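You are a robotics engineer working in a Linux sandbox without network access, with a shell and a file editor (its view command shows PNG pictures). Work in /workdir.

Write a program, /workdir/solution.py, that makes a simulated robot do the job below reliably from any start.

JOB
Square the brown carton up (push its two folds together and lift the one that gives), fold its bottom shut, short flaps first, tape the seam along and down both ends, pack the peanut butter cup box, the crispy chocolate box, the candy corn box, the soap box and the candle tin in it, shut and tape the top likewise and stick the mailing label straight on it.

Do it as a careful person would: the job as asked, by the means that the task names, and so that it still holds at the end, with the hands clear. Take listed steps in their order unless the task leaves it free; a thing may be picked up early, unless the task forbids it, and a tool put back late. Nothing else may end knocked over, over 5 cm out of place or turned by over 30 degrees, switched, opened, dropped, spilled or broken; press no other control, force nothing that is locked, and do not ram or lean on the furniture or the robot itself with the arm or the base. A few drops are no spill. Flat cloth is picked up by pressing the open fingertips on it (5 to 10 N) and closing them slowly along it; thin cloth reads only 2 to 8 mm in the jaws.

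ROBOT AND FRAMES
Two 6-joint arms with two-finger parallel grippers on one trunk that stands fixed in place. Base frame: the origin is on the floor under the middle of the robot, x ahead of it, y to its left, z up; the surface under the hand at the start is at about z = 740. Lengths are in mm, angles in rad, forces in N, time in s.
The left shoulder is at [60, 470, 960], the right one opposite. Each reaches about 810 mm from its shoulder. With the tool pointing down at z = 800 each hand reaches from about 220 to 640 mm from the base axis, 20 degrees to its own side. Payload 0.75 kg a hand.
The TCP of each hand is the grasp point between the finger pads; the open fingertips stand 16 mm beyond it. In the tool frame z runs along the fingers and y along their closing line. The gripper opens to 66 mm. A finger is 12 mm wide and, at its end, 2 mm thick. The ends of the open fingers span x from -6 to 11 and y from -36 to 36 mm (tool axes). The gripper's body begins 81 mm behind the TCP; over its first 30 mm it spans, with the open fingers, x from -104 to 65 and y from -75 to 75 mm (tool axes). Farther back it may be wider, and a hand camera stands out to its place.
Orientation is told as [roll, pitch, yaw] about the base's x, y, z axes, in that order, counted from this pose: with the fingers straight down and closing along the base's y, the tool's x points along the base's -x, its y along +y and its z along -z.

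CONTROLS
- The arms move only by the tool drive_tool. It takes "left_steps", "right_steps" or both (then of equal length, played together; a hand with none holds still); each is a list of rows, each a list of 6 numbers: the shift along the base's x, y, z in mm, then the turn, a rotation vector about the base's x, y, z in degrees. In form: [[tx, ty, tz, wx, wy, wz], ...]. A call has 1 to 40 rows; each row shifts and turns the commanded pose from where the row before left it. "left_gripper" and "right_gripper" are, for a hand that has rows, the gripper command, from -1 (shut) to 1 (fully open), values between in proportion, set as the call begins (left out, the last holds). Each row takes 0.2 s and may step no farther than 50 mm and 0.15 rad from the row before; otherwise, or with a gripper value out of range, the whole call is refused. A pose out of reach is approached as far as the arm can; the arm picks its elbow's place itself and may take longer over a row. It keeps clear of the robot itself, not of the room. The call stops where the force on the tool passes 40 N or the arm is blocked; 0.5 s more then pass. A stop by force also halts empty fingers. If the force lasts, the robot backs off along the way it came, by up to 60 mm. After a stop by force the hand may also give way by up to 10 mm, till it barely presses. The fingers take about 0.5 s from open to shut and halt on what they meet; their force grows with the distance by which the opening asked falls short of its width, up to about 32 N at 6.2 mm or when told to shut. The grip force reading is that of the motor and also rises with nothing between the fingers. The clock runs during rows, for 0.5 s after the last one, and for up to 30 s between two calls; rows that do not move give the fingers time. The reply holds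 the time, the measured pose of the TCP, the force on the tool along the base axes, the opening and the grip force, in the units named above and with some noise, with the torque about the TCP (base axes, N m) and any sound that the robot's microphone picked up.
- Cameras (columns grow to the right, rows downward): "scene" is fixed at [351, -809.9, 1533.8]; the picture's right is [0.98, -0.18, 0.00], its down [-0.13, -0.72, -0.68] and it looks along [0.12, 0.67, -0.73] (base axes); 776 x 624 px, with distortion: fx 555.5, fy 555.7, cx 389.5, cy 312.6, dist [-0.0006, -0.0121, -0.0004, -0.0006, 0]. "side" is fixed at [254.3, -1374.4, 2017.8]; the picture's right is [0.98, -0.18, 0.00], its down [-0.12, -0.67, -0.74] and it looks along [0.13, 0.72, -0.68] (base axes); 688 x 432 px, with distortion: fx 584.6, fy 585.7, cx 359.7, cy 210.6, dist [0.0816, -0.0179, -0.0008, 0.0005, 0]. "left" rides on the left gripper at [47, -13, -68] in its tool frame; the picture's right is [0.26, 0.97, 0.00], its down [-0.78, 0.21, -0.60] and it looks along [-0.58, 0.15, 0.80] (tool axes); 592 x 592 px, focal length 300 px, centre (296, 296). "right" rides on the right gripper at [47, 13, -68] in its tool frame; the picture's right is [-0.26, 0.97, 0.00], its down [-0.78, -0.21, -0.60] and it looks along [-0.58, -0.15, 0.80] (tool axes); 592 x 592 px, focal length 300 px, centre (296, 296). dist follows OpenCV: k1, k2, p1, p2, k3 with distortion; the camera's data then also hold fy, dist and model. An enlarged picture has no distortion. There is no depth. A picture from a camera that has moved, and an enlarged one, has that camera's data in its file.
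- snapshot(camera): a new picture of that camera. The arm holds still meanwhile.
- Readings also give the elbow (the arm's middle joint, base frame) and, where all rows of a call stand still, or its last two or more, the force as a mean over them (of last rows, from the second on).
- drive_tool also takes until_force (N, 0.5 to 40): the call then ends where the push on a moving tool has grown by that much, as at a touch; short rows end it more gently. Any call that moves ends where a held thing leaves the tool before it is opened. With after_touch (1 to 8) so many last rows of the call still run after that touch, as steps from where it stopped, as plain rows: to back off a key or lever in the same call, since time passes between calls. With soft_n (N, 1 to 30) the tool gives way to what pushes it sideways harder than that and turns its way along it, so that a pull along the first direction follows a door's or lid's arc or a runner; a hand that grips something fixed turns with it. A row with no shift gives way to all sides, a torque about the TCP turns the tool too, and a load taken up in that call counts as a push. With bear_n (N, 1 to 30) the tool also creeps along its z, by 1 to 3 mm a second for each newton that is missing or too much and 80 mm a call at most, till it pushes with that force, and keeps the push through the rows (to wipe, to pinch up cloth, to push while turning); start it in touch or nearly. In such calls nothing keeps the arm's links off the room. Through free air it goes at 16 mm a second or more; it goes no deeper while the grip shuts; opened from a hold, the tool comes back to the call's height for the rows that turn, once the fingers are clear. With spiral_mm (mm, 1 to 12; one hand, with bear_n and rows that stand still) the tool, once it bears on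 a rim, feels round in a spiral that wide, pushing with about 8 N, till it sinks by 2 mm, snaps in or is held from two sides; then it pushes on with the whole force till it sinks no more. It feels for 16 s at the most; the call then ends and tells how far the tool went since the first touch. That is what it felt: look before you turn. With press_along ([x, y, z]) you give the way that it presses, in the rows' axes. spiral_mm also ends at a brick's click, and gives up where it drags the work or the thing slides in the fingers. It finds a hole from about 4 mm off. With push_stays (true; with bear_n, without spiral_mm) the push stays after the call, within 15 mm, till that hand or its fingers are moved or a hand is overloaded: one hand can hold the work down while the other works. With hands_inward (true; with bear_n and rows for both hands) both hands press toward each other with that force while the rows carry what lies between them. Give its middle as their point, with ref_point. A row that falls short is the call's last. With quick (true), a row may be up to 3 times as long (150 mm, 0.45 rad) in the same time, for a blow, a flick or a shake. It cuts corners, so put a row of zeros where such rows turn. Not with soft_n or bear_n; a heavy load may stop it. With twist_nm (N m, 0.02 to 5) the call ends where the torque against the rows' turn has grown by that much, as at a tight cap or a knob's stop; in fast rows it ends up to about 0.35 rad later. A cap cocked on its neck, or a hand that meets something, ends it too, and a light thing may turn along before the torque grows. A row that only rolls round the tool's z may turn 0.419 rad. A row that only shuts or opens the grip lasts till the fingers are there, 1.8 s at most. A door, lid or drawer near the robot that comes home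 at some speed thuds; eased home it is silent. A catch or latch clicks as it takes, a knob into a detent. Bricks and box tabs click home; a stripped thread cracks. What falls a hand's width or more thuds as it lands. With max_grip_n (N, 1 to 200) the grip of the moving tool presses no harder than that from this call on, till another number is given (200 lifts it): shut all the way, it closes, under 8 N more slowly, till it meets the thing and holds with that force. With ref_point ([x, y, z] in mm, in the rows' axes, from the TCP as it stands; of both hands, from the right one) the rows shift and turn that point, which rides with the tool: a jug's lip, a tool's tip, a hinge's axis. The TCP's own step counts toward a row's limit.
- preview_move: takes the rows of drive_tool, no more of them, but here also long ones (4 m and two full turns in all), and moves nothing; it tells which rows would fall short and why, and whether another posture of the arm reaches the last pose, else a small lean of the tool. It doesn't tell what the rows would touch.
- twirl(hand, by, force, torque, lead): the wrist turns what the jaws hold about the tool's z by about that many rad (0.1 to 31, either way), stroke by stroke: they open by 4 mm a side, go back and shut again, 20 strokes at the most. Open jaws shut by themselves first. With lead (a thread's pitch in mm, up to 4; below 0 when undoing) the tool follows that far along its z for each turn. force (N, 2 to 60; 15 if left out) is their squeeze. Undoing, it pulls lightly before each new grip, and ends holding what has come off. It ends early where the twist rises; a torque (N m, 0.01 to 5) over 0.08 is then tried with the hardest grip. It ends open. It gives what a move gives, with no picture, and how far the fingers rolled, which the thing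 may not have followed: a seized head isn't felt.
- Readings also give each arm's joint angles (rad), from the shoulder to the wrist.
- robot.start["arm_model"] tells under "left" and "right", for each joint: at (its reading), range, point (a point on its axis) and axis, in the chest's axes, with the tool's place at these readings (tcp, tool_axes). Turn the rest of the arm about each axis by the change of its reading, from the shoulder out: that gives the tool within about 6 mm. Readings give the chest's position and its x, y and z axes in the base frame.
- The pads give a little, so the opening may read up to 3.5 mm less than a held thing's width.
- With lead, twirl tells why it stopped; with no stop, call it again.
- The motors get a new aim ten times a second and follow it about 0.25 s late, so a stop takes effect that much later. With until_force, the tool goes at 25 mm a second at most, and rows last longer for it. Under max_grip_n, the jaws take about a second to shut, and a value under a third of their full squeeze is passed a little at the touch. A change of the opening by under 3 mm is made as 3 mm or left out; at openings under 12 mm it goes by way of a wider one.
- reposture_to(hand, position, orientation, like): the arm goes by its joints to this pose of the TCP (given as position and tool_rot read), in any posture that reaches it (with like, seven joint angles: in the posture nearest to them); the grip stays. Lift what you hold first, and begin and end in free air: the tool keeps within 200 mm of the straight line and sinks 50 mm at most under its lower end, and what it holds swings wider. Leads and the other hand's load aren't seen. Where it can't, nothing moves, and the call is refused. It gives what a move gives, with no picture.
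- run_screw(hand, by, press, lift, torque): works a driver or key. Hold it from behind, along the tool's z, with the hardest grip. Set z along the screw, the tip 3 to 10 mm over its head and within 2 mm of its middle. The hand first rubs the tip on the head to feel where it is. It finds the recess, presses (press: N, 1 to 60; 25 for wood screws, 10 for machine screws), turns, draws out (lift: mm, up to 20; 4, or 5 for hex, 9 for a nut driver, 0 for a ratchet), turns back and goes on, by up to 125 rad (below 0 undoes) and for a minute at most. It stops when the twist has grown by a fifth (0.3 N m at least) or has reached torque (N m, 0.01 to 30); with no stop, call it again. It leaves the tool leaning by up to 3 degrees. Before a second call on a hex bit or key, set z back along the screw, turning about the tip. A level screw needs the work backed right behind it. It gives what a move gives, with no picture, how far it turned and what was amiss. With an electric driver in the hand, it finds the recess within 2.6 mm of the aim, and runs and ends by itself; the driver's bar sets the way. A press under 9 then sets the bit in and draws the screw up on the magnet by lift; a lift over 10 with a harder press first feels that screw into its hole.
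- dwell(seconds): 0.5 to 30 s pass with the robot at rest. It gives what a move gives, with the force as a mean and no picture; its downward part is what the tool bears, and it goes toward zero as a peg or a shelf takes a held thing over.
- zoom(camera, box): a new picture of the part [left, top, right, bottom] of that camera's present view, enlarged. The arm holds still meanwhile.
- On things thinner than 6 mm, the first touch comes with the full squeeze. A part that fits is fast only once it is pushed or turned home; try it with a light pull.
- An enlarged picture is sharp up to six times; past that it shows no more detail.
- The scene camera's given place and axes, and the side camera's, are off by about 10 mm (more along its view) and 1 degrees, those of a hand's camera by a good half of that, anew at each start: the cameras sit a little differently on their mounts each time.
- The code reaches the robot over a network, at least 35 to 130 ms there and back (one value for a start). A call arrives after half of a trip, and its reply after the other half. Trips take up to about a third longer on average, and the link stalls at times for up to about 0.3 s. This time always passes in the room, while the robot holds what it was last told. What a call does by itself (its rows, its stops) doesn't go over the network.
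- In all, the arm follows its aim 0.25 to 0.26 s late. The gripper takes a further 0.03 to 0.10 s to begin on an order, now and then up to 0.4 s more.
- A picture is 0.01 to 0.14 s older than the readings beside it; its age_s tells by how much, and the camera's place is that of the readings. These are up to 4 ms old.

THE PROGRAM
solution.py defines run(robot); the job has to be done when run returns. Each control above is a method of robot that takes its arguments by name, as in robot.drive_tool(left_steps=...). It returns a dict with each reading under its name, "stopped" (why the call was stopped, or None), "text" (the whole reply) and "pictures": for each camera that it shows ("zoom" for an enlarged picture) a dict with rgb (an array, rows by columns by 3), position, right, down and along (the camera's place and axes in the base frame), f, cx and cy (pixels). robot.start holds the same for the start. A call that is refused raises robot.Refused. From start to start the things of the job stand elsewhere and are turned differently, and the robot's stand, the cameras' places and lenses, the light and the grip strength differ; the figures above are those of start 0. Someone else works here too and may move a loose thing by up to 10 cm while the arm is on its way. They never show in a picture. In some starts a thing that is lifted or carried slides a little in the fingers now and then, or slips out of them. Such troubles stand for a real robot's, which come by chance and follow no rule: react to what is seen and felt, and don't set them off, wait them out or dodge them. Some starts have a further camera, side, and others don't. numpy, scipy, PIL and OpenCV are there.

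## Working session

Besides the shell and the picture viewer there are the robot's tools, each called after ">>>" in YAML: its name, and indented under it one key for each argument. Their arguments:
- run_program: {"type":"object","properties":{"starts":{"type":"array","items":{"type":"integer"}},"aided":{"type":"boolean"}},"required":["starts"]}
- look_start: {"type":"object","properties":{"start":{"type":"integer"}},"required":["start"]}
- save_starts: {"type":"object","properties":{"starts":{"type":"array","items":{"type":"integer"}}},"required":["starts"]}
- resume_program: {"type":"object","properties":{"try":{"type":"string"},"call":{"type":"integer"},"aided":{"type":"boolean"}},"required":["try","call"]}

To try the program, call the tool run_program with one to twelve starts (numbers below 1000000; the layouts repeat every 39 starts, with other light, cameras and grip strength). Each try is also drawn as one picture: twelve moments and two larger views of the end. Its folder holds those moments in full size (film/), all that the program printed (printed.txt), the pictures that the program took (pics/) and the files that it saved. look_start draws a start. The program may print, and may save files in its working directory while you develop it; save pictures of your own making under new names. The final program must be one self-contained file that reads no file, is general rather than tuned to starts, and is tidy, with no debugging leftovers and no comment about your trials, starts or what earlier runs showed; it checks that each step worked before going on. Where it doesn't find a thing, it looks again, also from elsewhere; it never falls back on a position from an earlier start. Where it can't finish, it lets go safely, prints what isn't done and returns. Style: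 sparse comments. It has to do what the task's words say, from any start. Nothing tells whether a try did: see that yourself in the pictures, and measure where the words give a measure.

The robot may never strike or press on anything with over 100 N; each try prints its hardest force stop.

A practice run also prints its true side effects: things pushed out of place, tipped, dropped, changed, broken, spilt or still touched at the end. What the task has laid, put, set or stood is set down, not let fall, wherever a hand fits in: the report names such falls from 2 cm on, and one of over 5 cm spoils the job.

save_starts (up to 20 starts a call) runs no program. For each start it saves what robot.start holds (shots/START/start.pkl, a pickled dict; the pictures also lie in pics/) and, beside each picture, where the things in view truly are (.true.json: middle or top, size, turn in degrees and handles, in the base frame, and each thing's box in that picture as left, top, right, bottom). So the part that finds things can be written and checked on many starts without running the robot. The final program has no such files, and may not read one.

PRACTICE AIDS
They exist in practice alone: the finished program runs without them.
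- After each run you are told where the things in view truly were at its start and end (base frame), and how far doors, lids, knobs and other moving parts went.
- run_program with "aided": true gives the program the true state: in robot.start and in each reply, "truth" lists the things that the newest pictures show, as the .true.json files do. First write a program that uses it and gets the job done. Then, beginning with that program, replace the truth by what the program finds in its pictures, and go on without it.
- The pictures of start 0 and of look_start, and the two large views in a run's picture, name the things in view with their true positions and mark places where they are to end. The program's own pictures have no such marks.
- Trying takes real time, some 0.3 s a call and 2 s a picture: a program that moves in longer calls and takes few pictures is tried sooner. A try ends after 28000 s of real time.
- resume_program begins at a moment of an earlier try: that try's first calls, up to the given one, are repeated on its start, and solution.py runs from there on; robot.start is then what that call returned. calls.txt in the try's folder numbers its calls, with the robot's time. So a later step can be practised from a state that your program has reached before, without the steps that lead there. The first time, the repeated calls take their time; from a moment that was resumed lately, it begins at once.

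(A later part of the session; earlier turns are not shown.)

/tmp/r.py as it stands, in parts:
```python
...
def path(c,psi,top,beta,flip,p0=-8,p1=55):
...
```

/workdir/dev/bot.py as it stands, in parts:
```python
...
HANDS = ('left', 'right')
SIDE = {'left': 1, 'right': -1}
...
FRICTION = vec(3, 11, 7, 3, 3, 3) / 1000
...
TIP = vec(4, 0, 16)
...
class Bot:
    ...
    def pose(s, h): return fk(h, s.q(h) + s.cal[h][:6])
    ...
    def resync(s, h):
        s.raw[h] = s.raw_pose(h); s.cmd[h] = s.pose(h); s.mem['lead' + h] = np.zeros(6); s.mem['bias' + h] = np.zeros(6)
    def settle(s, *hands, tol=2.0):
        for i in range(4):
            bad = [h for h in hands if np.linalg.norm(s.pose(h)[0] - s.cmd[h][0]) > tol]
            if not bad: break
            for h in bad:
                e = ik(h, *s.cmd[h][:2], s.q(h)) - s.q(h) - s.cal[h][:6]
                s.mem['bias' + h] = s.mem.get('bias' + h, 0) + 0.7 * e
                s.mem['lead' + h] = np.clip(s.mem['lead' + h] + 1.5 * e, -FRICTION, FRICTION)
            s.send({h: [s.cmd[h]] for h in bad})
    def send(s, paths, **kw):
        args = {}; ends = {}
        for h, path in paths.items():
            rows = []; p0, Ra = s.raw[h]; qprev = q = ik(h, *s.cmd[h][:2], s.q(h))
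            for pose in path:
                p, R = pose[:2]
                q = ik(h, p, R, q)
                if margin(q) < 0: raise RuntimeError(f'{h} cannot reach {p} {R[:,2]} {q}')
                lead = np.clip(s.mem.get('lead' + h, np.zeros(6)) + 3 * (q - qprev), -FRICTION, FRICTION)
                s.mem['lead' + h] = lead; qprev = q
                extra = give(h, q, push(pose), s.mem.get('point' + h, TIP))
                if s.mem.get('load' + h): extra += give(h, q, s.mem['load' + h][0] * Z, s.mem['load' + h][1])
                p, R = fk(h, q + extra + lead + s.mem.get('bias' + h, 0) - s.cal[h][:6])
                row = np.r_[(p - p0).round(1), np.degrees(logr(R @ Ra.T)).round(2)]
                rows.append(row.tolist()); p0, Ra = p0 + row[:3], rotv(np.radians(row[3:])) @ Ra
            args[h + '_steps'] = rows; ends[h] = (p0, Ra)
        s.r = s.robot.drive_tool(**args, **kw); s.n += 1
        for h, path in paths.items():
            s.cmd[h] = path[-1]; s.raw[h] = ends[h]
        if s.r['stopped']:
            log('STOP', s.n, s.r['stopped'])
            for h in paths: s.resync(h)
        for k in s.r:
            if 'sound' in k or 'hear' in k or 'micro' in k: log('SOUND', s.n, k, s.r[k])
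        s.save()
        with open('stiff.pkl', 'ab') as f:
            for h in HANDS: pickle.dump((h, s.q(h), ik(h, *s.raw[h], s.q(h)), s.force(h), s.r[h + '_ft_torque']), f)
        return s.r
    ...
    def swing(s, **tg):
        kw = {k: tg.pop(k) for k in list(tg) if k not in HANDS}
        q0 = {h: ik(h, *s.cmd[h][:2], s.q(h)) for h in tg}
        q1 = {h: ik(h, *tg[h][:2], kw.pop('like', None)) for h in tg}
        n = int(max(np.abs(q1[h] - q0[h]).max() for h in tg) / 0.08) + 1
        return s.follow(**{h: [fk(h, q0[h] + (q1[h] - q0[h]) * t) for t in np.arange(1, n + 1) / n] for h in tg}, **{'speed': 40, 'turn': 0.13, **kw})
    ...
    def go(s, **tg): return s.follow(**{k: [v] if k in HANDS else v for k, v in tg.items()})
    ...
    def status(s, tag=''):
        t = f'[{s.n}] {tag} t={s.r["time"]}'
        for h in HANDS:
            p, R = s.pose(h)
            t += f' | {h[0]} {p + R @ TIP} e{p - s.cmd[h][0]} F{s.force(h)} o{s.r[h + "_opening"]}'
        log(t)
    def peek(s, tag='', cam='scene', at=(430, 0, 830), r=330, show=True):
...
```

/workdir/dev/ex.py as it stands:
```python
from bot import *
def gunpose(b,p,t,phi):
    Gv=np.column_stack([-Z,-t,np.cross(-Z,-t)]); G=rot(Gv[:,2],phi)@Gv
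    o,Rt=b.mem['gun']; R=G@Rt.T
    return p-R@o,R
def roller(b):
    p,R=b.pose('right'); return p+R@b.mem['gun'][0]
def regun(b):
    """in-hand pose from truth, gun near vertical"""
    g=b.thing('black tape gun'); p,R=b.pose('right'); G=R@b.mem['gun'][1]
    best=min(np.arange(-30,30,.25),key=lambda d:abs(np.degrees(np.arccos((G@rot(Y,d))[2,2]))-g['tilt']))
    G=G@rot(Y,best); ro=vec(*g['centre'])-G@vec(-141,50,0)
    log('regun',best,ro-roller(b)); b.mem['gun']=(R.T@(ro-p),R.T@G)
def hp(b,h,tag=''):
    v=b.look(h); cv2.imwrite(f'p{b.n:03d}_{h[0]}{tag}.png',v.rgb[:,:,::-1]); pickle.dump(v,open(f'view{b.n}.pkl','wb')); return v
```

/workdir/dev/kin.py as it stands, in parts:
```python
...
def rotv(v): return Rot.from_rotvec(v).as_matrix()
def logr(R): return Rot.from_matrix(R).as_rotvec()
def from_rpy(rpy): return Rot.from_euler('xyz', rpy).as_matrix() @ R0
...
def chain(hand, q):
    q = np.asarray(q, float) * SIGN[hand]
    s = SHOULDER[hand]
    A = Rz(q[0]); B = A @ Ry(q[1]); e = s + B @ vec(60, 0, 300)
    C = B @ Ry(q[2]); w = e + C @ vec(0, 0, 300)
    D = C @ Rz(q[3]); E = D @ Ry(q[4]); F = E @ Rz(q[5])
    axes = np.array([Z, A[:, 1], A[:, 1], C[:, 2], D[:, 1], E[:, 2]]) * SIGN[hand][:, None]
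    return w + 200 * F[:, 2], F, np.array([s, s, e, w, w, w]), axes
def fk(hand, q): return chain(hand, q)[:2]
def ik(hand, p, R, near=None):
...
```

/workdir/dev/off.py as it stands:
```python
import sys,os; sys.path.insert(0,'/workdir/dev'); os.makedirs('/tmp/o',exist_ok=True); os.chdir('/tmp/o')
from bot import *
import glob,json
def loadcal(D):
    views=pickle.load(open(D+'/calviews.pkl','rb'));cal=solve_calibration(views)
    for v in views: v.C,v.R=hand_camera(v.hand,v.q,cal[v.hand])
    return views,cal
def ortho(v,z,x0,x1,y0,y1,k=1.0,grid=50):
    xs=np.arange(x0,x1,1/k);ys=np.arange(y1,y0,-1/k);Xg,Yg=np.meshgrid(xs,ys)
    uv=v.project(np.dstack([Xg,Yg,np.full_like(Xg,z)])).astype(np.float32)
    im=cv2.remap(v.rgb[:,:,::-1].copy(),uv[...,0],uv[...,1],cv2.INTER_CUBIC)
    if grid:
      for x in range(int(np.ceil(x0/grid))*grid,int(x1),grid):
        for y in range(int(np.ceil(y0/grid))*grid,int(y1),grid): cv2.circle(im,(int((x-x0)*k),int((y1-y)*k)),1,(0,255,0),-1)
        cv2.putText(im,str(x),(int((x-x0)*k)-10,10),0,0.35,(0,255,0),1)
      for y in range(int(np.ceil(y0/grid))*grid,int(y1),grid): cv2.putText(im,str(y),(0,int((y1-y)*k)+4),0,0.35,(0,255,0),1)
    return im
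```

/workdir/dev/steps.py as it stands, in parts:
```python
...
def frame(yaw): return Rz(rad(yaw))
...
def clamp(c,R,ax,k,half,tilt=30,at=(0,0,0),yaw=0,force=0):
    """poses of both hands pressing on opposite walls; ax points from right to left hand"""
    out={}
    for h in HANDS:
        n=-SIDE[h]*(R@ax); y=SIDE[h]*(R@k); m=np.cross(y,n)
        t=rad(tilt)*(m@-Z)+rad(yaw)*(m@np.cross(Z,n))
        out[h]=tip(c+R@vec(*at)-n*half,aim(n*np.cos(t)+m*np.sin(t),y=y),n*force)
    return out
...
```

View /workdir/v/a.png

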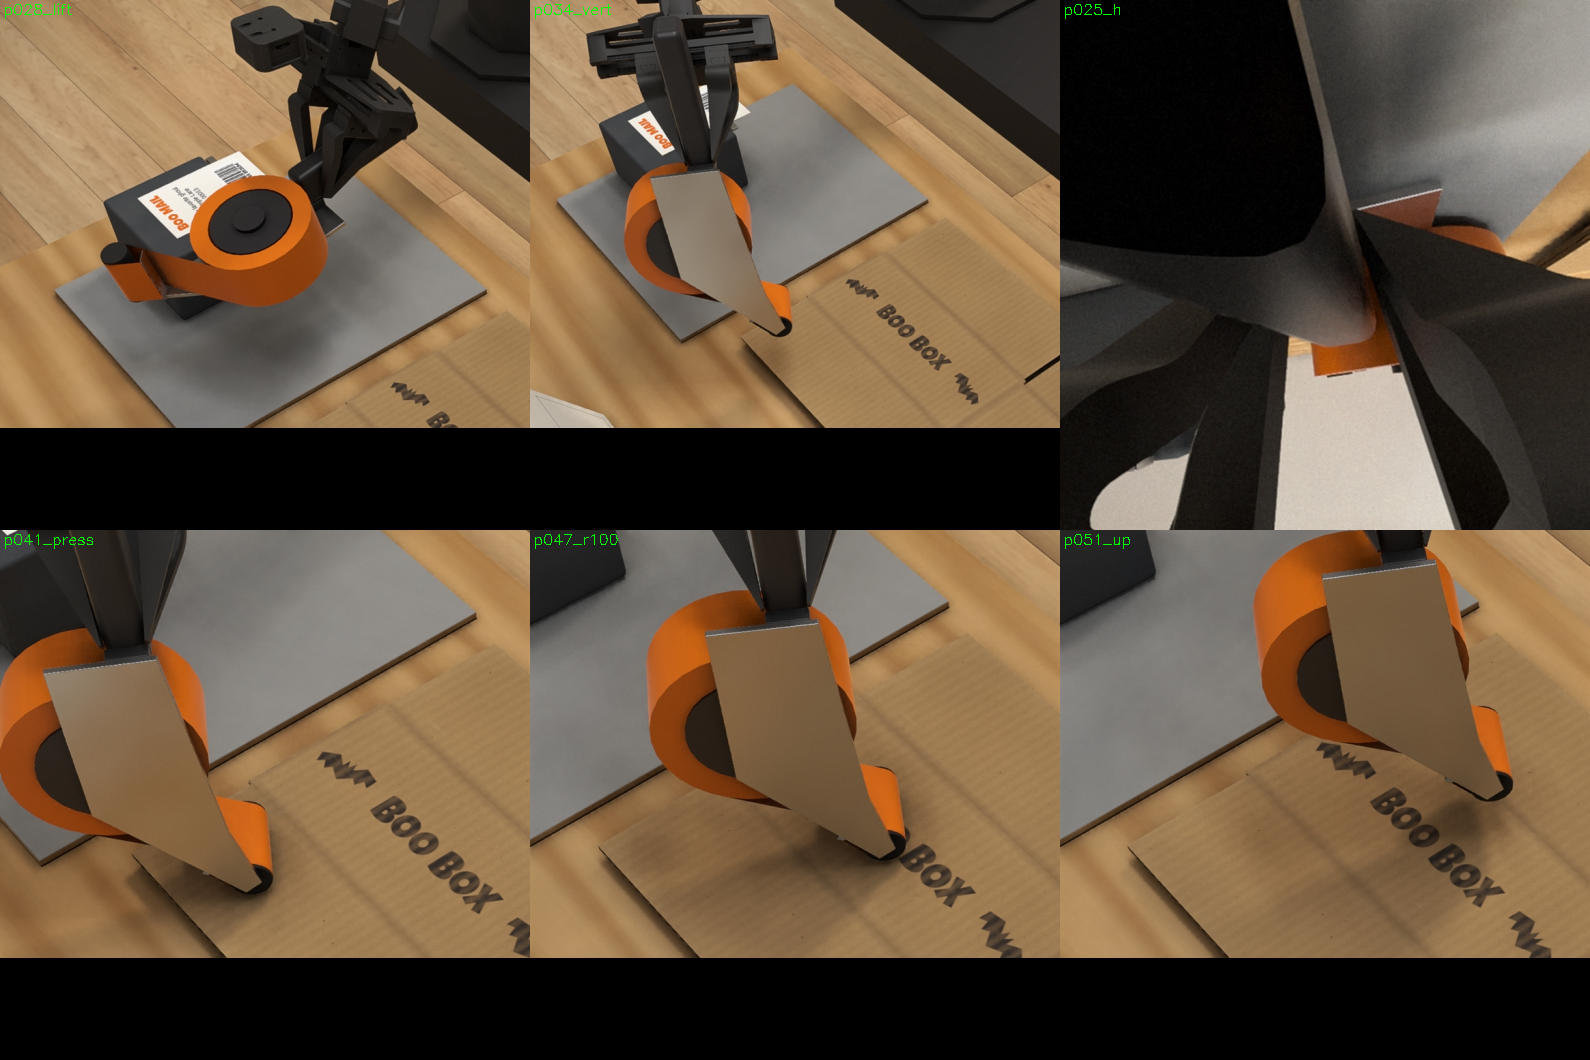

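```bash
cd /workdir; cat > /tmp/a.py <<'E'
import sys; sys.path.insert(0,'/workdir/dev')
from off import *
for run in ('023','024'):
  f=open(f'/workdir/runs/{run}_start16/stiff.pkl','rb'); D=[]
  while True:
    try: D.append(pickle.load(f))
    except EOFError: break
  for H in HANDS:
    print(run,H); qp=None
    for h,q,qc,F,T in D:
        if h!=H: continue
        p,R,P,A=chain(h,q); tau=np.cross(A,p-P)@F/1000+A@np.array(T)
        dq=np.zeros(6) if qp is None else qc-qp; qp=qc
        print(' move',np.round(dq*1000).astype(int),' err',np.round((qc-q)*1000).astype(int),' tau',np.array2string(-tau,precision=2))
E
python3 /tmp/a.py
```

```text
023 left
 move [0 0 0 0 0 0]  err [  2 -16   5   2   0   6]  tau [-0.5  -0.35  1.    0.23  0.88 -0.03]
 move [  63  -51   89 -175   15  299]  err [  1 -11   2   3   0   7]  tau [-0.32 -0.43  0.74  0.2   0.72 -0.04]
 move [  15  461   13 -227  -87  516]  err [  3   5 -15   1 -10   4]  tau [ 0.54  0.07 -0.83 -0.34 -0.56 -0.01]
 move [-12   7  -7  -1  15  -1]  err [ -4   2 -14   7  -2  -1]  tau [ 0.11  0.39 -0.51 -0.25 -0.24 -0.02]
 move [-2  0 -1 10  4 -9]  err [ -2   3 -12  15   2  -4]  tau [ 0.01 -0.02 -0.28 -0.06  0.04  0.01]
 move [-131   89  -41 -154  -61   62]  err [ -4   6 -15  -1 -11   5]  tau [ 0.28  0.22 -0.59 -0.31 -0.42 -0.03]
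 move [0 0 0 0 0 0]  err [ -4   4 -13   1 -11   2]  tau [ 0.39  0.43 -0.61 -0.3  -0.52 -0.03]
 move [   0 -125   19   69   -4 -122]  err [ -6 -25   2   9  -9  -7]  tau [-0.62 -1.09  0.62  0.27  0.97  0.  ]
 move [  0 -65 -12  44   4 -81]  err [ -6 -22 -10   8  -4  -1]  tau [-0.57 -0.95 -0.02  0.08  0.64  0.01]
 move [  0  87  12 -50  -4  87]  err [-6  4 -1  5 -8  3]  tau [-0.58  0.4   0.73  0.3   0.01  0.05]
 move [ -277  -231  -656  1325   224 -1528]  err [ -2   4 -21  13   4  -9]  tau [ 0.63 -0.45 -1.66  0.   -1.07  0.01]
 move [ -263   682 -1058   616   897  -216]  err [  2   5 -22  12   9   8]  tau [ 0.16 -0.96 -2.    0.33 -1.91 -0.02]
 move [  0 -40 101 -19 -71 -33]  err [  4 -23  13   6  -9  -4]  tau [ 0.7   2.93  2.68 -0.05  1.    0.03]
 move [0 0 0 0 0 0]  err [  4 -23   9   7  -4  -2]  tau [ 0.51  0.82  1.27 -0.07  0.84 -0.  ]
 move [ 100 -261  249 -280 -291    7]  err [ -2 -32  12   5  -4  -3]  tau [ 0.35  0.49  1.9   0.02  1.5  -0.  ]
023 right
 move [0 0 0 0 0 0]  err [ 6 -2  2 -3 16 26]  tau [-0.39 -0.3   0.5   0.06  0.61 -0.02]
 move [  83   -6   13 -187   22  319]  err [ 7 -3 -1  6 17 22]  tau [-0.95 -0.44  0.92  0.26  0.96 -0.01]
 move [   8  340  -20 -139  -87  334]  err [  7  27 -32  12   6  10]  tau [ 0.77  0.02 -1.1  -0.42 -0.78  0.01]
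 move [ -1  11 -22  23  36   1]  err [  6  22 -27  16  13   8]  tau [ 0.47  0.73 -0.56 -0.21 -0.59  0.  ]
 move [-1  0 -3  3 10 -5]  err [  5  21 -24  12  12   8]  tau [ 0.63  0.19 -0.87 -0.26 -0.53  0.06]
 move [-96  73 -49 -81 -70  18]  err [ -2  22 -29  13   2   5]  tau [ 0.8   0.26 -0.94 -0.43 -0.81 -0.02]
 move [0 0 0 0 0 0]  err [ -2  20 -24  11   3   9]  tau [ 0.39  0.15 -0.94 -0.35 -0.65  0.02]
 move [  0 -94  17  46  17 -84]  err [  0  -4 -15  17  15   3]  tau [-0.89 -1.19  0.27  0.13  1.02 -0.01]
 move [  0 -45 -10  28   9 -54]  err [  0  -4 -24  12  15   8]  tau [-0.19 -1.45 -0.87 -0.58  0.72 -0.01]
 move [  0  67  10 -34 -15  61]  err [  1  21 -14  13   9   6]  tau [-0.55  0.57  0.57  0.16  0.1  -0.03]
 move [ -277  -286  -407  1139   285 -1176]  err [ 5  9 -5  4  1 14]  tau [ 0.61 -0.28 -1.8   0.16 -1.21  0.02]
 move [-350  472 -765  617  803 -244]  err [  5 -11  33  -6 -17 -15]  tau [ 0.08 -0.94 -1.67  0.55 -1.48 -0.03]
 move [  0 -40 102 -19 -71 -33]  err [  5 -21  30 -11 -17 -13]  tau [1.5  1.99 2.39 0.35 1.32 0.02]
 move [0 0 0 0 0 0]  err [  5 -20  11  -8  -3 -11]  tau [0.63 0.29 1.12 0.08 1.08 0.02]
 move [ 100 -261  248 -280 -290    7]  err [  6 -26  25 -10 -14   3]  tau [ 0.29  0.34  2.02  0.02  1.73 -0.01]
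024 left
 move [0 0 0 0 0 0]  err [ -1 -31  11   3  -2  -6]  tau [ 0.19  0.11  1.74 -0.03  1.31 -0.02]
 move [ -201  -261   702   814  -734 -2209]  err [  4 -26   7  -5 -12   9]  tau [ 0.9  -0.41  1.19 -0.13  0.93 -0.  ]
 move [ 171  164 -151  -93 -108  177]  err [ 33   2  -8 -12 -19  17]  tau [ 1.23  0.7  -1.27  0.58 -0.87  0.05]
 move [  87  114 -105 -215    0  207]  err [ 24   4  -9 -18  -5  13]  tau [ 0.19  1.79 -0.37  0.07 -0.79  0.  ]
 move [  28   55  -25 -208   49  152]  err [-10 -10  10 -16  -8   5]  tau [-0.83  1.69  2.51 -0.63  0.93  0.02]
 move [ -96 -156  124  408  -65 -340]  err [  5 -33  10 -10 -12  11]  tau [ 0.27 -0.38  1.17 -0.16  0.93  0.02]
 move [  96  156 -124 -408   65  340]  err [ -6  -9  12 -15 -13   8]  tau [-0.54  1.62  1.99 -0.43  0.64 -0.  ]
 move [0 0 0 0 0 0]  err [ -6  -9   8 -16 -11   8]  tau [-0.23  1.31  1.82 -0.32  0.68  0.01]
 move [-112 -179  136  421  -50 -355]  err [  3 -27   6  -9  -6  11]  tau [ 0.01 -0.24  1.35 -0.27  0.92  0.02]
 move [0 0 0 0 0 0]  err [  3 -26   4  -9  -8  11]  tau [-0.26 -0.52  0.83 -0.11  0.71  0.08]
024 right
 move [0 0 0 0 0 0]  err [  2 -22  29 -10 -15  -2]  tau [ 0.28  0.46  1.62  0.06  1.04 -0.  ]
 move [ -201  -261   702   814  -734 -2209]  err [  2 -21  33  11 -50 -25]  tau [ 0.44 -0.01  1.25 -0.22  0.72  0.03]
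 move [ 171  164 -151  -93 -108  177]  err [ 36   0  17  -3 -49  -1]  tau [ 1.3   0.65 -1.39  0.65 -0.9   0.01]
 move [  87  114 -105 -215    0  207]  err [ 29   8  18 -12 -41   5]  tau [ 0.49  2.35  0.56 -0.04 -0.43 -0.02]
 move [  28   55  -25 -208   49  152]  err [ 22  28  64 -23 -37  19]  tau [ 1.05 13.12  9.68 -0.46  2.61  0.05]
 move [ -96 -156  124  408  -65 -339]  err [  7 -29  34   5 -43 -13]  tau [ 0.53  0.02  1.52 -0.19  1.09  0.02]
 move [  95  157 -124 -408   65  339]  err [ -6  -7  38 -23 -51  14]  tau [-1.21  2.05  2.5  -0.73  0.79  0.05]
 move [0 0 0 0 0 0]  err [ -4  -7  29 -26 -44  17]  tau [-0.79  1.57  1.97 -0.49  0.68  0.07]
 move [-112 -180  137  421  -50 -355]  err [ 10 -31  37   2 -47  -8]  tau [ 0.59 -0.25  1.14 -0.13  0.96 -0.02]
 move [0 0 0 0 0 0]  err [ 10 -27  34   0 -49  -8]  tau [ 0.12 -0.22  0.83 -0.13  0.67  0.02]
```

```bash
cd /workdir; cat > /tmp/a.py <<'E'
import sys; sys.path.insert(0,'/workdir/dev')
from off import *
st=pickle.load(open('/workdir/shots/16/start.pkl','rb'))
cal=pickle.load(open('/workdir/runs/024_start16/st/77','rb'))[1]
for H in HANDS:
  print(H,np.round(cal[H][:6]*1000))
  q0=np.delete(st[H+'_joint angles'],2); pr,Rr=np.array(st[H+'_position']),from_rpy(st[H+'_tool_rot']); pt,Rt=fk(H,q0+cal[H][:6])
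  for run in ('023','024'):
    f=open(f'/workdir/runs/{run}_start16/stiff.pkl','rb'); D=[]
    while True:
      try: D.append(pickle.load(f))
      except EOFError: break
    qp=None
    for h,q,qc,F,T in D:
        if h!=H: continue
        p,R=fk(h,qc); qt=ik(h,pt+p-pr,R@Rr.T@Rt,q)
        p,R,P,A=chain(h,q); tau=np.cross(A,p-P)@F/1000+A@np.array(T)
        print(' raw',np.round((qc-q)*1000).astype(int),' true',np.round((qt-q-cal[H][:6])*1000).astype(int),' tau',np.array2string(-tau,precision=2))
E
python3 /tmp/a.py
```

```text
left [  3.   3.  -1. -12.   1.   6.]
 raw [  2 -16   5   2   0   6]  true [ -2 -12   2  16   8   3]  tau [-0.5  -0.35  1.    0.23  0.88 -0.03]
 raw [  1 -11   2   3   0   7]  true [-3 -7 -1 20  7  1]  tau [-0.32 -0.43  0.74  0.2   0.72 -0.04]
 raw [  3   5 -15   1 -10   4]  true [ -2   7 -20  24  -7  -8]  tau [ 0.54  0.07 -0.83 -0.34 -0.56 -0.01]
 raw [ -4   2 -14   7  -2  -1]  true [ -9   5 -18  30   1 -13]  tau [ 0.11  0.39 -0.51 -0.25 -0.24 -0.02]
 raw [ -2   3 -12  15   2  -4]  true [ -7   5 -17  38   5 -15]  tau [ 0.01 -0.02 -0.28 -0.06  0.04  0.01]
 raw [ -4   6 -15  -1 -11   5]  true [ -8   8 -20  24  -8  -9]  tau [ 0.28  0.22 -0.59 -0.31 -0.42 -0.03]
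 raw [ -4   4 -13   1 -11   2]  true [ -8   6 -18  26  -8 -12]  tau [ 0.39  0.43 -0.61 -0.3  -0.52 -0.03]
 raw [ -6 -25   2   9  -9  -7]  true [-10 -22  -3  33  -5 -19]  tau [-0.62 -1.09  0.62  0.27  0.97  0.  ]
 raw [ -6 -22 -10   8  -4  -1]  true [-10 -19 -15  31   1 -12]  tau [-0.57 -0.95 -0.02  0.08  0.64  0.01]
 raw [-6  4 -1  5 -8  3]  true [-10   7  -6  29  -4  -9]  tau [-0.58  0.4   0.73  0.3   0.01  0.05]
 raw [ -2   4 -21  13   4  -9]  true [ -5   7 -25  19  13 -11]  tau [ 0.63 -0.45 -1.66  0.   -1.07  0.01]
 raw [  2   5 -22  12   9   8]  true [  0  14 -39  16  23   2]  tau [ 0.16 -0.96 -2.    0.33 -1.91 -0.02]
 raw [  4 -23  13   6  -9  -4]  true [  2 -16  -1   9   4 -10]  tau [ 0.7   2.93  2.68 -0.05  1.    0.03]
 raw [  4 -23   9   7  -4  -2]  true [  2 -16  -5  10   9  -8]  tau [ 0.51  0.82  1.27 -0.07  0.84 -0.  ]
 raw [ -2 -32  12   5  -4  -3]  true [ -4 -27   4   8   5  -8]  tau [ 0.35  0.49  1.9   0.02  1.5  -0.  ]
 raw [ -1 -31  11   3  -2  -6]  true [ -3 -28   6   5   5 -10]  tau [ 0.19  0.11  1.74 -0.03  1.31 -0.02]
 raw [  4 -26   7  -5 -12   9]  true [  1 -34  18   8 -29   1]  tau [ 0.9  -0.41  1.19 -0.13  0.93 -0.  ]
 raw [ 33   2  -8 -12 -19  17]  true [ 31  -6   4  -2 -37  11]  tau [ 1.23  0.7  -1.27  0.58 -0.87  0.05]
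 raw [ 24   4  -9 -18  -5  13]  true [ 22  -4   3 -12 -23  11]  tau [ 0.19  1.79 -0.37  0.07 -0.79  0.  ]
 raw [-10 -10  10 -16  -8   5]  true [-12 -17  22 -13 -26   5]  tau [-0.83  1.69  2.51 -0.63  0.93  0.02]
 raw [  5 -33  10 -10 -12  11]  true [  3 -40  22   0 -30   5]  tau [ 0.27 -0.38  1.17 -0.16  0.93  0.02]
 raw [ -6  -9  12 -15 -13   8]  true [ -7 -17  24 -12 -30   8]  tau [-0.54  1.62  1.99 -0.43  0.64 -0.  ]
 raw [ -6  -9   8 -16 -11   8]  true [ -7 -17  20 -13 -28   8]  tau [-0.23  1.31  1.82 -0.32  0.68  0.01]
 raw [  3 -27   6  -9  -6  11]  true [  1 -35  17   2 -24   5]  tau [ 0.01 -0.24  1.35 -0.27  0.92  0.02]
 raw [  3 -26   4  -9  -8  11]  true [  1 -34  15   2 -26   5]  tau [-0.26 -0.52  0.83 -0.11  0.71  0.08]
right [-11.  -0.   0.  41.  -7. -25.]
 raw [ 6 -2  2 -3 16 26]  true [  8 -12  -3  -7  -9  -3]  tau [-0.39 -0.3   0.5   0.06  0.61 -0.02]
 raw [ 7 -3 -1  6 17 22]  true [ 11 -18   3 -13 -19   5]  tau [-0.95 -0.44  0.92  0.26  0.96 -0.01]
 raw [  7  27 -32  12   6  10]  true [ 10  10 -20 -27 -35   6]  tau [ 0.77  0.02 -1.1  -0.42 -0.78  0.01]
 raw [  6  22 -27  16  13   8]  true [ 10   5 -14 -24 -27   4]  tau [ 0.47  0.73 -0.56 -0.21 -0.59  0.  ]
 raw [  5  21 -24  12  12   8]  true [  9   3 -11 -27 -28   5]  tau [ 0.63  0.19 -0.87 -0.26 -0.53  0.06]
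 raw [ -2  22 -29  13   2   5]  true [  2   5 -16 -28 -39   3]  tau [ 0.8   0.26 -0.94 -0.43 -0.81 -0.02]
 raw [ -2  20 -24  11   3   9]  true [  2   3 -11 -30 -38   7]  tau [ 0.39  0.15 -0.94 -0.35 -0.65  0.02]
 raw [  0  -4 -15  17  15   3]  true [  4 -20  -4 -18 -26  -4]  tau [-0.89 -1.19  0.27  0.13  1.02 -0.01]
 raw [  0  -4 -24  12  15   8]  true [  4 -20 -14 -20 -25  -1]  tau [-0.19 -1.45 -0.87 -0.58  0.72 -0.01]
 raw [  1  21 -14  13   9   6]  true [  5   4  -3 -22 -32   0]  tau [-0.55  0.57  0.57  0.16  0.1  -0.03]
 raw [ 5  9 -5  4  1 14]  true [ 3  9 -9  8 -2 -7]  tau [ 0.61 -0.28 -1.8   0.16 -1.21  0.02]
 raw [  5 -11  33  -6 -17 -15]  true [  6  -3  33  -1 -13   4]  tau [ 0.08 -0.94 -1.67  0.55 -1.48 -0.03]
 raw [  5 -21  30 -11 -17 -13]  true [  6 -13  28  -7 -10   3]  tau [1.5  1.99 2.39 0.35 1.32 0.02]
 raw [  5 -20  11  -8  -3 -11]  true [  6 -12   9  -4   4   5]  tau [0.63 0.29 1.12 0.08 1.08 0.02]
 raw [  6 -26  25 -10 -14   3]  true [  4 -19  18  -8  -5   5]  tau [ 0.29  0.34  2.02  0.02  1.73 -0.01]
 raw [  2 -22  29 -10 -15  -2]  true [  0 -13  20  -8  -1  -4]  tau [ 0.28  0.46  1.62  0.06  1.04 -0.  ]
 raw [  2 -21  33  11 -50 -25]  true [ 25  -1  -7 -76  -5  26]  tau [ 0.44 -0.01  1.25 -0.22  0.72  0.03]
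 raw [ 36   0  17  -3 -49  -1]  true [ 55  24 -29 -88   8  49]  tau [ 1.3   0.65 -1.39  0.65 -0.9   0.01]
 raw [ 29   8  18 -12 -41   5]  true [ 46  34 -32 -85  26  44]  tau [ 0.49  2.35  0.56 -0.04 -0.43 -0.02]
 raw [ 22  28  64 -23 -37  19]  true [ 39  56  12 -82  34  46]  tau [ 1.05 13.12  9.68 -0.46  2.61  0.05]
 raw [  7 -29  34   5 -43 -13]  true [ 25  -6 -12 -80  15  37]  tau [ 0.53  0.02  1.52 -0.19  1.09  0.02]
 raw [ -6  -7  38 -23 -51  14]  true [ 11  22 -14 -82  20  41]  tau [-1.21  2.05  2.5  -0.73  0.79  0.05]
 raw [ -4  -7  29 -26 -44  17]  true [ 13  22 -23 -85  27  44]  tau [-0.79  1.57  1.97 -0.49  0.68  0.07]
 raw [ 10 -31  37   2 -47  -8]  true [ 29  -8  -9 -83  10  42]  tau [ 0.59 -0.25  1.14 -0.13  0.96 -0.02]
 raw [ 10 -27  34   0 -49  -8]  true [ 29  -4 -12 -85   8  42]  tau [ 0.12 -0.22  0.83 -0.13  0.67  0.02]
```

```bash
cd /workdir; cat > /tmp/a.py <<'E'
import sys; sys.path.insert(0,'/workdir/dev')
from off import *
for H in HANDS:
  for run in ('019','023','024'):
    f=open(f'/workdir/runs/{run}_start16/stiff.pkl','rb') if os.path.exists(f'/workdir/runs/{run}_start16/stiff.pkl') else None; D=[]
    while f:
      try: D.append(pickle.load(f))
      except EOFError: break
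    for h,q,qc,F,T in D:
        if h!=H: continue
        p,R=fk(h,q); pc,Rc=fk(h,qc)
        print(H[0],run,'dp',p-pc,'dr',np.round(1000*logr(R@Rc.T)).astype(int),'tool',np.round(1000*R.T@logr(R@Rc.T)).astype(int),'F',F,'T',np.array2string(np.array(T),precision=2))
E
python3 /tmp/a.py; head -c 1500 runs/024_start16/calls.txt; sed -n 64,66p runs/024_start16/calls.txt | cut -c1-900
```

```text
l 023 dp [ 1.2 -1.1 -3.5] dr [17  2 -3] tool [-8  1 15] F [ 1.9 -3.9 -1.1] T [-0.09  0.1  -0.06]
l 023 dp [ 0.7 -0.7 -2.5] dr [15  0 -4] tool [-4  0 15] F [ 2.  -3.4 -1.2] T [-0.07  0.12 -0.04]
l 023 dp [0.6 6.6 0.6] dr [17 -7  5] tool [-12  -8  12] F [-0.6  2.7  1.1] T [ 0.03 -0.14  0.07]
l 023 dp [-1.5  2.9 -0.6] dr [11 -3 -9] tool [ 2 -3 14] F [-1.2  2.1  1.9] T [-0.05  0.16 -0.05]
l 023 dp [-0.8  1.4 -0.3] dr [  7  -3 -14] tool [ 9 -3 13] F [-0.3  0.9  0.1] T [-0.06  0.06 -0.12]
l 023 dp [-1.8  4.6  1.3] dr [15 -7 -1] tool [-6 -7 14] F [-1.3  1.9  1.4] T [ 0.03 -0.08  0.11]
l 023 dp [-1.6  3.8  1. ] dr [13 -7 -1] tool [-5 -8 12] F [-1.2  2.4  2.1] T [ 0.   -0.04  0.05]
l 023 dp [-0.9 -0.4 -6.2] dr [19 -4 -6] tool [-4 -5 19] F [ 1.6 -3.7 -4.2] T [-0.02  0.04 -0.04]
l 023 dp [-2.5  2.5 -8.5] dr [ 32   3 -10] tool [-7  2 33] F [ 0.1 -1.8 -3.3] T [-0.04 -0.13 -0.1 ]
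l 023 dp [-0.7 -1.5  3. ] dr [  3 -10  -8] tool [  6 -10   6] F [-0.4 -2.   0.9] T [ 0.1  -0.06  0.08]
l 023 dp [-1.5  4.4 -4.6] dr [16 -3  3] tool [-16  -3   2] F [-1.8  4.2 -1.2] T [0.07 0.15 0.01]
l 023 dp [ 0.7  2.4 -3.6] dr [10 -1  0] tool [-9 -1 -5] F [-6.8  7.7 -2.8] T [ 0.08  0.1  -0.02]
l 023 dp [ 2.9  1.5 -8. ] dr [18 11  5] tool [-14  10 -14] F [ 7.  -4.8  6.9] T [ 0.21 -0.08 -0.14]
l 023 dp [ 3.2  1.2 -9.3] dr [18  9  5] tool [-13   9 -13] F [ 4.9 -3.5  2.4] T [ 0.06  0.11 -0.03]
l 023 dp [  2.5  -2.3 -11.9] dr [21 14  1] tool [-20  14  -3] F [ 6.1 -5.4  2.4] T [0.03 0.11 0.  ]
l 024 dp [  3.3  -2.7 -10.9] dr [17 16  5] tool [-16  16  -6] F [ 5.8 -4.5  1.9] T [0.05 0.13 0.01]
l 024 dp [ 1.4 -0.7 -8.1] dr [ 5 21 -9] tool [21  5 -9] F [ 5.1 -1.9 -0.2] T [ 0.04  0.07 -0.07]
l 024 dp [ 6.6 11.1 -1.2] dr [-2 14 13] tool [  1  -1 -19] F [-2.7  7.3  1.3] T [-0.01  0.11 -0.17]
l 024 dp [ 5.6  7.5 -0.1] dr [-7 11 17] tool [  0  -7 -20] F [-3.7  5.   3.6] T [-0.03 -0.03  0.02]
l 024 dp [-5.  -6.2 -1.1] dr [ -6  14 -12] tool [18 -6  5] F [ 2.2 -5.2  3. ] T [ 0.    0.09 -0.06]
l 024 dp [  1.7  -1.1 -11.8] dr [10 25 -7] tool [ 23  10 -11] F [ 3.7 -3.8 -0.8] T [ 0.03 -0.1   0.06]
l 024 dp [-3.2 -4.6 -0.3] dr [ -5  14 -11] tool [17 -5  5] F [ 1.5 -3.5  3.1] T [ 0.09  0.05 -0.02]
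l 024 dp [-3.8 -4.1 -1.5] dr [ -4  16 -10] tool [19 -4  3] F [ 2.  -3.1  2.4] T [ 0.05  0.04 -0.03]
l 024 dp [  1.2  -1.1 -10.6] dr [ 8 19 -6] tool [18  8 -9] F [ 3.6 -4.4 -0.4] T [ 0.03 -0.09  0.05]
l 024 dp [  0.4  -0.7 -10.9] dr [ 9 21 -8] tool [21  9 -9] F [ 2.5 -3.9 -1.1] T [ 0.07 -0.16  0.04]
r 023 dp [ 1.7  1.6 -1.5] dr [-12   8  19] tool [-10   6 -21] F [ 0.8  2.4 -0.8] T [0.09 0.08 0.08]
r 023 dp [ 2.4  1.6 -1.8] dr [-18   1  20] tool [-10   3 -25] F [ 0.6  4.6 -0.7] T [0.04 0.08 0.08]
r 023 dp [ 1.9 -6.5  5.4] dr [-13  -4  11] tool [ -4  -2 -17] F [-0.7 -4.1  1. ] T [-0.05 -0.1  -0.09]
r 023 dp [ 1.4 -3.7  4.1] dr [-9 -1 18] tool [-12   0 -17] F [-0.7 -3.6  2.3] T [0.04 0.1  0.1 ]
r 023 dp [ 1.1 -3.2  3.9] dr [-8  0 16] tool [-11   1 -14] F [-0.3 -3.7  1.2] T [0.   0.05 0.14]
r 023 dp [-1.9 -4.   4.6] dr [-13  -5  15] tool [ -8  -4 -19] F [-1.1 -4.   1.6] T [-0.04 -0.04 -0.14]
r 023 dp [-1.8 -2.8  4.5] dr [-13  -4  16] tool [ -9  -3 -19] F [-1.6 -3.7  1.3] T [-0.03 -0.08 -0.03]
r 023 dp [-1.2 -0.7 -5.4] dr [-20   2  24] tool [-13   4 -28] F [ 0.6  3.4 -3.3] T [0.11 0.01 0.19]
r 023 dp [-1.9 -3.6 -8.7] dr [-32   7  22] tool [ -6   9 -38] F [-0.1 -0.1 -2.9] T [0.07 0.44 0.18]
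r 023 dp [0.1 0.2 7.1] dr [ 2 -5 17] tool [-16  -5  -6] F [-0.6  1.2  1. ] T [ 0.01  0.04 -0.05]
r 023 dp [ 2.  -3.   2.9] dr [-2 -5  8] tool [-1 -5 -8] F [-2.8 -6.  -1.5] T [ 0.04 -0.22  0.04]
r 023 dp [ 2.4 -0.6  3.7] dr [  1  -2 -12] tool [-6 -2 10] F [-6.8 -7.4 -3.4] T [-0.07 -0.35  0.01]
r 023 dp [ 2.1  0.6 -1.5] dr [-2 11 -9] tool [-2 12  9] F [8.9 4.5 4.9] T [-0.17 -0.09  0.11]
r 023 dp [ 2.1  0.5 -6.4] dr [ -6  14 -12] tool [ 0 14 13] F [5.3 3.6 1. ] T [0.   0.02 0.02]
r 023 dp [ 2.7  1.8 -5.1] dr [-3 17  0] tool [ 3 17  0] F [6.9 6.4 2.3] T [-0.04  0.12 -0.01]
r 024 dp [ 2.3  3.5 -1.2] dr [ 2 13 -3] tool [-2 13  2] F [4.9 3.4 2.4] T [-0.04  0.11  0.  ]
r 024 dp [-1.   1.6  0.6] dr [-9 38 19] tool [-40   8  13] F [3.9 2.2 0.6] T [-0.06  0.05  0.09]
r 024 dp [  7.4 -10.5   4.9] dr [ 0 25 -7] tool [-15  -1  21] F [-2.9 -7.5  1.2] T [-0.02  0.05  0.05]
r 024 dp [ 7.3 -7.3  9.5] dr [ 8 17 -9] tool [-9 -8 17] F [-1.9 -3.8  4.8] T [-0.01  0.01 -0.02]
r 024 dp [14.5  5.8 34.8] dr [ 58 -30  -1] tool [ 28 -58 -10] F [ 2.3  0.9 24.2] T [-0.15 -1.13 -0.45]
r 024 dp [ 2.   1.1 -4. ] dr [-13  33  11] tool [-33  12  13] F [ 4.1  3.6 -0.1] T [ 0.01 -0.12 -0.07]
r 024 dp [-5.1  7.2  8.1] dr [ 8 27 26] tool [-34  -8 -15] F [1.2 5.1 3.8] T [-0.01  0.09  0.09]
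r 024 dp [-5.3  5.8  5.6] dr [ 7 29 23] tool [-35  -7 -12] F [1.2 3.8 2.8] T [0.01 0.02 0.08]
r 024 dp [ 2.8  0.8 -3.6] dr [-11  34  14] tool [-35  10  11] F [ 3.8  3.  -0.5] T [-0.01 -0.07 -0.09]
r 024 dp [ 1.7  0.4 -2.6] dr [-9 36 15] tool [-37   9  12] F [ 2.4  2.7 -0.5] T [ 0.   -0.09 -0.05]
1 2.4 s drive_tool
2 2.6 s snapshot
3 2.8 s snapshot
4 4.7 s drive_tool
5 4.8 s snapshot
6 4.9 s snapshot
7 6.8 s drive_tool
8 6.9 s snapshot
9 7.1 s snapshot
10 9.3 s drive_tool
11 9.5 s snapshot
12 9.7 s snapshot
13 12.5 s drive_tool
14 12.7 s snapshot
15 12.8 s snapshot
16 16.0 s drive_tool
17 16.1 s snapshot
18 16.3 s snapshot
19 23.4 s drive_tool
20 27.4 s drive_tool
21 29.5 s drive_tool
22 30.4 s drive_tool
23 31.3 s drive_tool
24 32.5 s drive_tool
25 34.4 s drive_tool
26 39.3 s drive_tool
27 43.5 s drive_tool
28 43.6 s snapshot
29 45.5 s drive_tool
30 45.7 s snapshot
31 46.9 s drive_tool
32 47.1 s snapshot
33 50.1 s drive_tool
34 50.3 s snapshot
35 59.0 s drive_tool
36 62.6 s drive_tool
37 62.8 s snapshot
38 64.8 s drive_tool
39 65.0 s snapshot
40 66.1 s drive_tool
41 74.7 s drive_tool
42 76.2 s drive_tool
43 77.8 s drive_tool
44 78.7 s drive_tool
45 79.6 s drive_tool
46 79.7 s zoom
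47 81.4 s drive_tool
48 82.6 s drive_tool
49 82.8 s zoom
50 84.1 s drive_tool
51 84.2 s zoom
52 85.3 s drive_tool
53 85.4 s snapshot
54 86.5 s drive_tool
55 86.7 s snapshot
56 89.8 s drive_tool
57 89.9 s zoom
58 93.2 s drive_tool
59 93.3 s zoom
60 94.6 s drive_tool
61 94.8 s zoom
62 96.5 s drive_tool
63 98.1 s drive_tool
64 99.4 s drive_tool
65 105.7 s drive_tool
66 107.6 s drive_tool
67 107.8 s zoom
68 109.7 s drive_tool
69 109.8 s zoom
70 111.7 s drive_tool
71 111.8 s zoom
72 114.5 s drive_tool
73 114.7 s zoom
74 117.5 s drive_tool
75 123.1 s drive_tool
76 123.2 s snapshot
77 126.2 s driv64 99.4 s drive_tool
65 105.7 s drive_tool
66 107.6 s drive_tool
```

```bash
cd /workdir; python3 - <<'E'
s=open('dev/bot.py').read()
old=s[s.index("    def settle("):s.index("    def send(")]
new='''    def error(s, h):
        p, R = s.pose(h); at = s.mem.get('point' + h, TIP)
        return s.cmd[h][0] + s.cmd[h][1] @ at - p - R @ at, logr(s.cmd[h][1] @ R.T)
    def trim(s, h, axes=np.eye(3), gain=0.7, turn=0.7):
        dp, dr = s.error(h); axes = np.reshape(axes, (-1, 3))
        s.mem['tp' + h] = s.mem.get('tp' + h, 0) + gain * axes.T @ (axes @ dp)
        s.mem['tr' + h] = s.mem.get('tr' + h, 0) + turn * dr
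        q = ik(h, *s.cmd[h][:2], s.q(h)); q2 = ik(h, s.pose(h)[0] + s.error(h)[0] - axes.T @ (axes @ dp), s.cmd[h][1], q)
        if q2 is not None: s.mem['lead' + h] = np.clip(s.mem['lead' + h] + 1.0 * (q - q2 + ik(h, *s.cmd[h][:2], q) - q) * 0, -FRICTION, FRICTION)
    def settle(s, *hands, tol=2.0, axes=np.eye(3)):
        axes = np.reshape(axes, (-1, 3))
        for i in range(4):
            bad = [h for h in hands if np.linalg.norm(axes @ s.error(h)[0]) > tol or (i == 0 and np.linalg.norm(s.error(h)[1]) > 0.02)]
            if not bad: break
            for h in bad: s.trim(h, axes, 0.9, 0.7 if i < 2 else 0)
            s.send({h: [s.cmd[h]] for h in bad})
'''
new=new.replace(new[new.index("        q = ik(h, *s.cmd[h][:2], s.q(h)); q2"):new.index("    def settle")],"")
s=s.replace(old,new)
s=s.replace("""                p, R = fk(h, q + extra + lead + s.mem.get('bias' + h, 0) - s.cal[h][:6])
""","""                s.mem['tp' + h] = s.mem.get('tp' + h, np.zeros(3)) * np.exp(-np.linalg.norm(p - plast) / 400); plast = p
                p, R = fk(h, q + extra + lead - s.cal[h][:6]); at = s.mem.get('point' + h, TIP)
                Rt = rotv(s.mem.get('tr' + h, np.zeros(3))) @ R
                p, R = p + s.mem['tp' + h] + (R - Rt) @ (at - TIP), Rt
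""")
s=s.replace("rows = []; p0, Ra = s.raw[h];","rows = []; plast = s.cmd[h][0]; p0, Ra = s.raw[h];")
s=s.replace("s.mem['bias' + h] = np.zeros(6)","s.mem['tp' + h] = np.zeros(3); s.mem['tr' + h] = np.zeros(3)")
s=s.replace("e{p - s.cmd[h][0]} F","e{-s.error(h)[0]} r{np.degrees(np.linalg.norm(s.error(h)[1])):.1f} F")
open('dev/bot.py','w').write(s)
E
cat > /tmp/a.py <<'E'
import sys; sys.path.insert(0,'/workdir/dev')
from off import *
from steps import *
import glob
im=cv2.imread('/workdir/shots/16/pics/000_scene.png')
D='/workdir/runs/007_start16'
views,cal=loadcal(D)
ims=[ortho(v,790,250,700,-560,-200,k=1.4) for v in views if v.hand=='right']
cv2.imwrite('/workdir/v/a.png',np.vstack([np.hstack(ims[:2]),np.hstack(ims[2:4])]))
E
python3 /tmp/a.py
```

```text
(no output)
```

View /workdir/v/a.png

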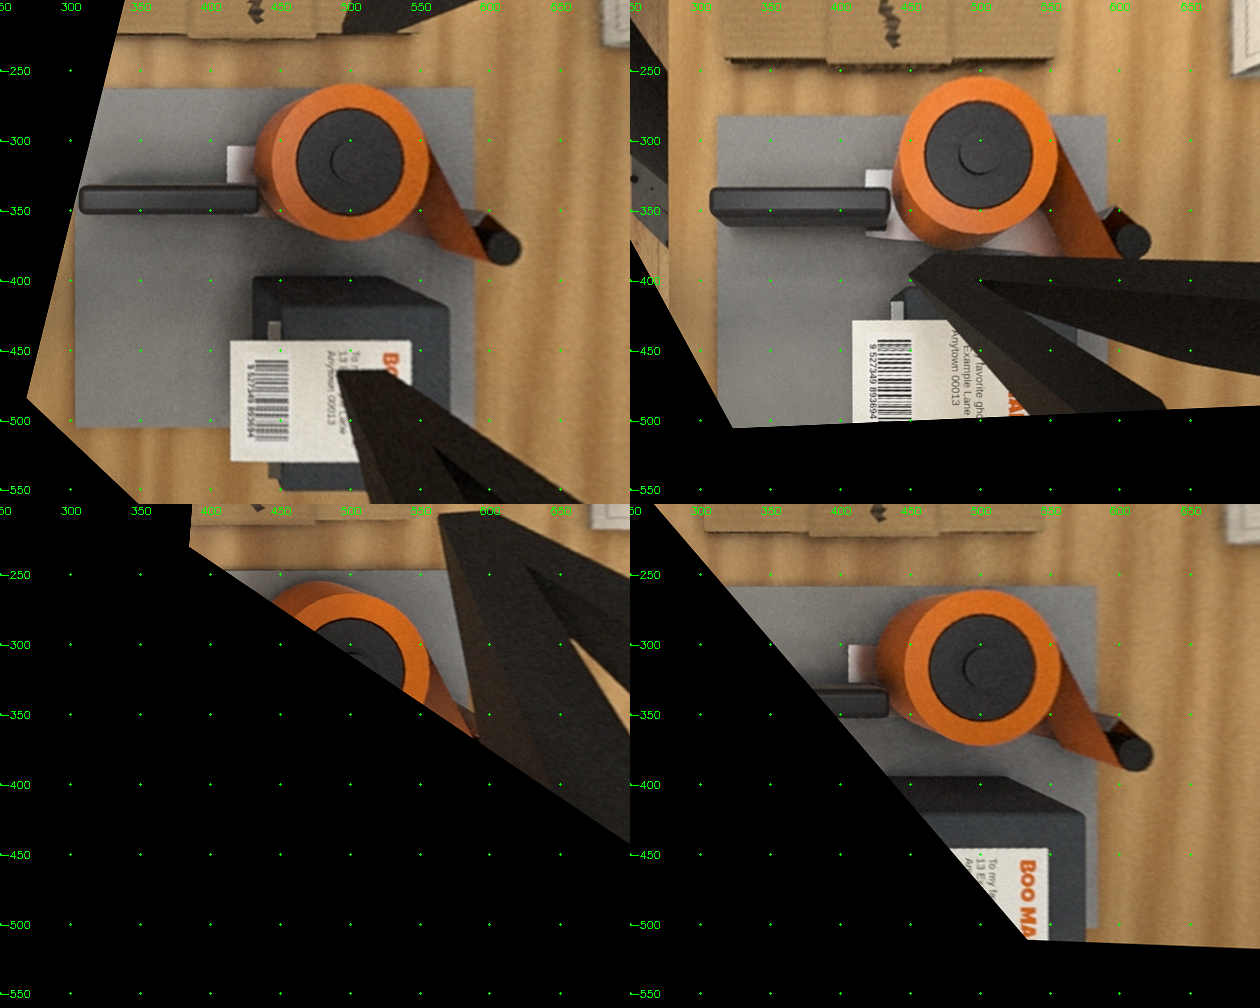

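```bash
cd /workdir; cat > solution.py <<'E'
import sys; sys.path.insert(0,'/workdir/dev')
from steps import *
def run(robot):
    b=Bot(robot,'019_start16',40)
    c=vec(458,75,828); u=frame(2)@Y; R=np.column_stack([u,Z,np.cross(u,Z)])
    for name,k,tilt,g in (('a',-Z,30,.5),('b',-Z,55,.5),('c',-Z,30,-1),('d',Y,30,.5),('e',Z,55,.5)):
        P=lambda half,dz=0,f=0: clamp(c+dz*Z,R,X,k,half,at=(0,25,0),force=f,tilt=tilt if k is not Y else 0,yaw=0)
        if k is Y: continue
        b.go(**{h:(b.cmd[h][0]+vec(0,SIDE[h]*10,0)+Z*(1010-b.cmd[h][0][2]),b.cmd[h][1]) for h in HANDS})
        b.swing(**P(170,150),left_gripper=g,right_gripper=g)
        b.go(**P(150)); b.settle(*HANDS,tol=3); b.go(**P(126),speed=8); b.go(**P(125,0,5)); b.status(name+' clamp')
        b.go(**P(125,20,5),speed=10); b.status('lift'); b.peek(name,at=(458,200,850),r=130)
        b.go(**P(125,0,5),speed=10); b.go(**P(150),speed=10)
E
python3 dev/mock.py | cut -c1-200
```

```text
mock ok 61
```

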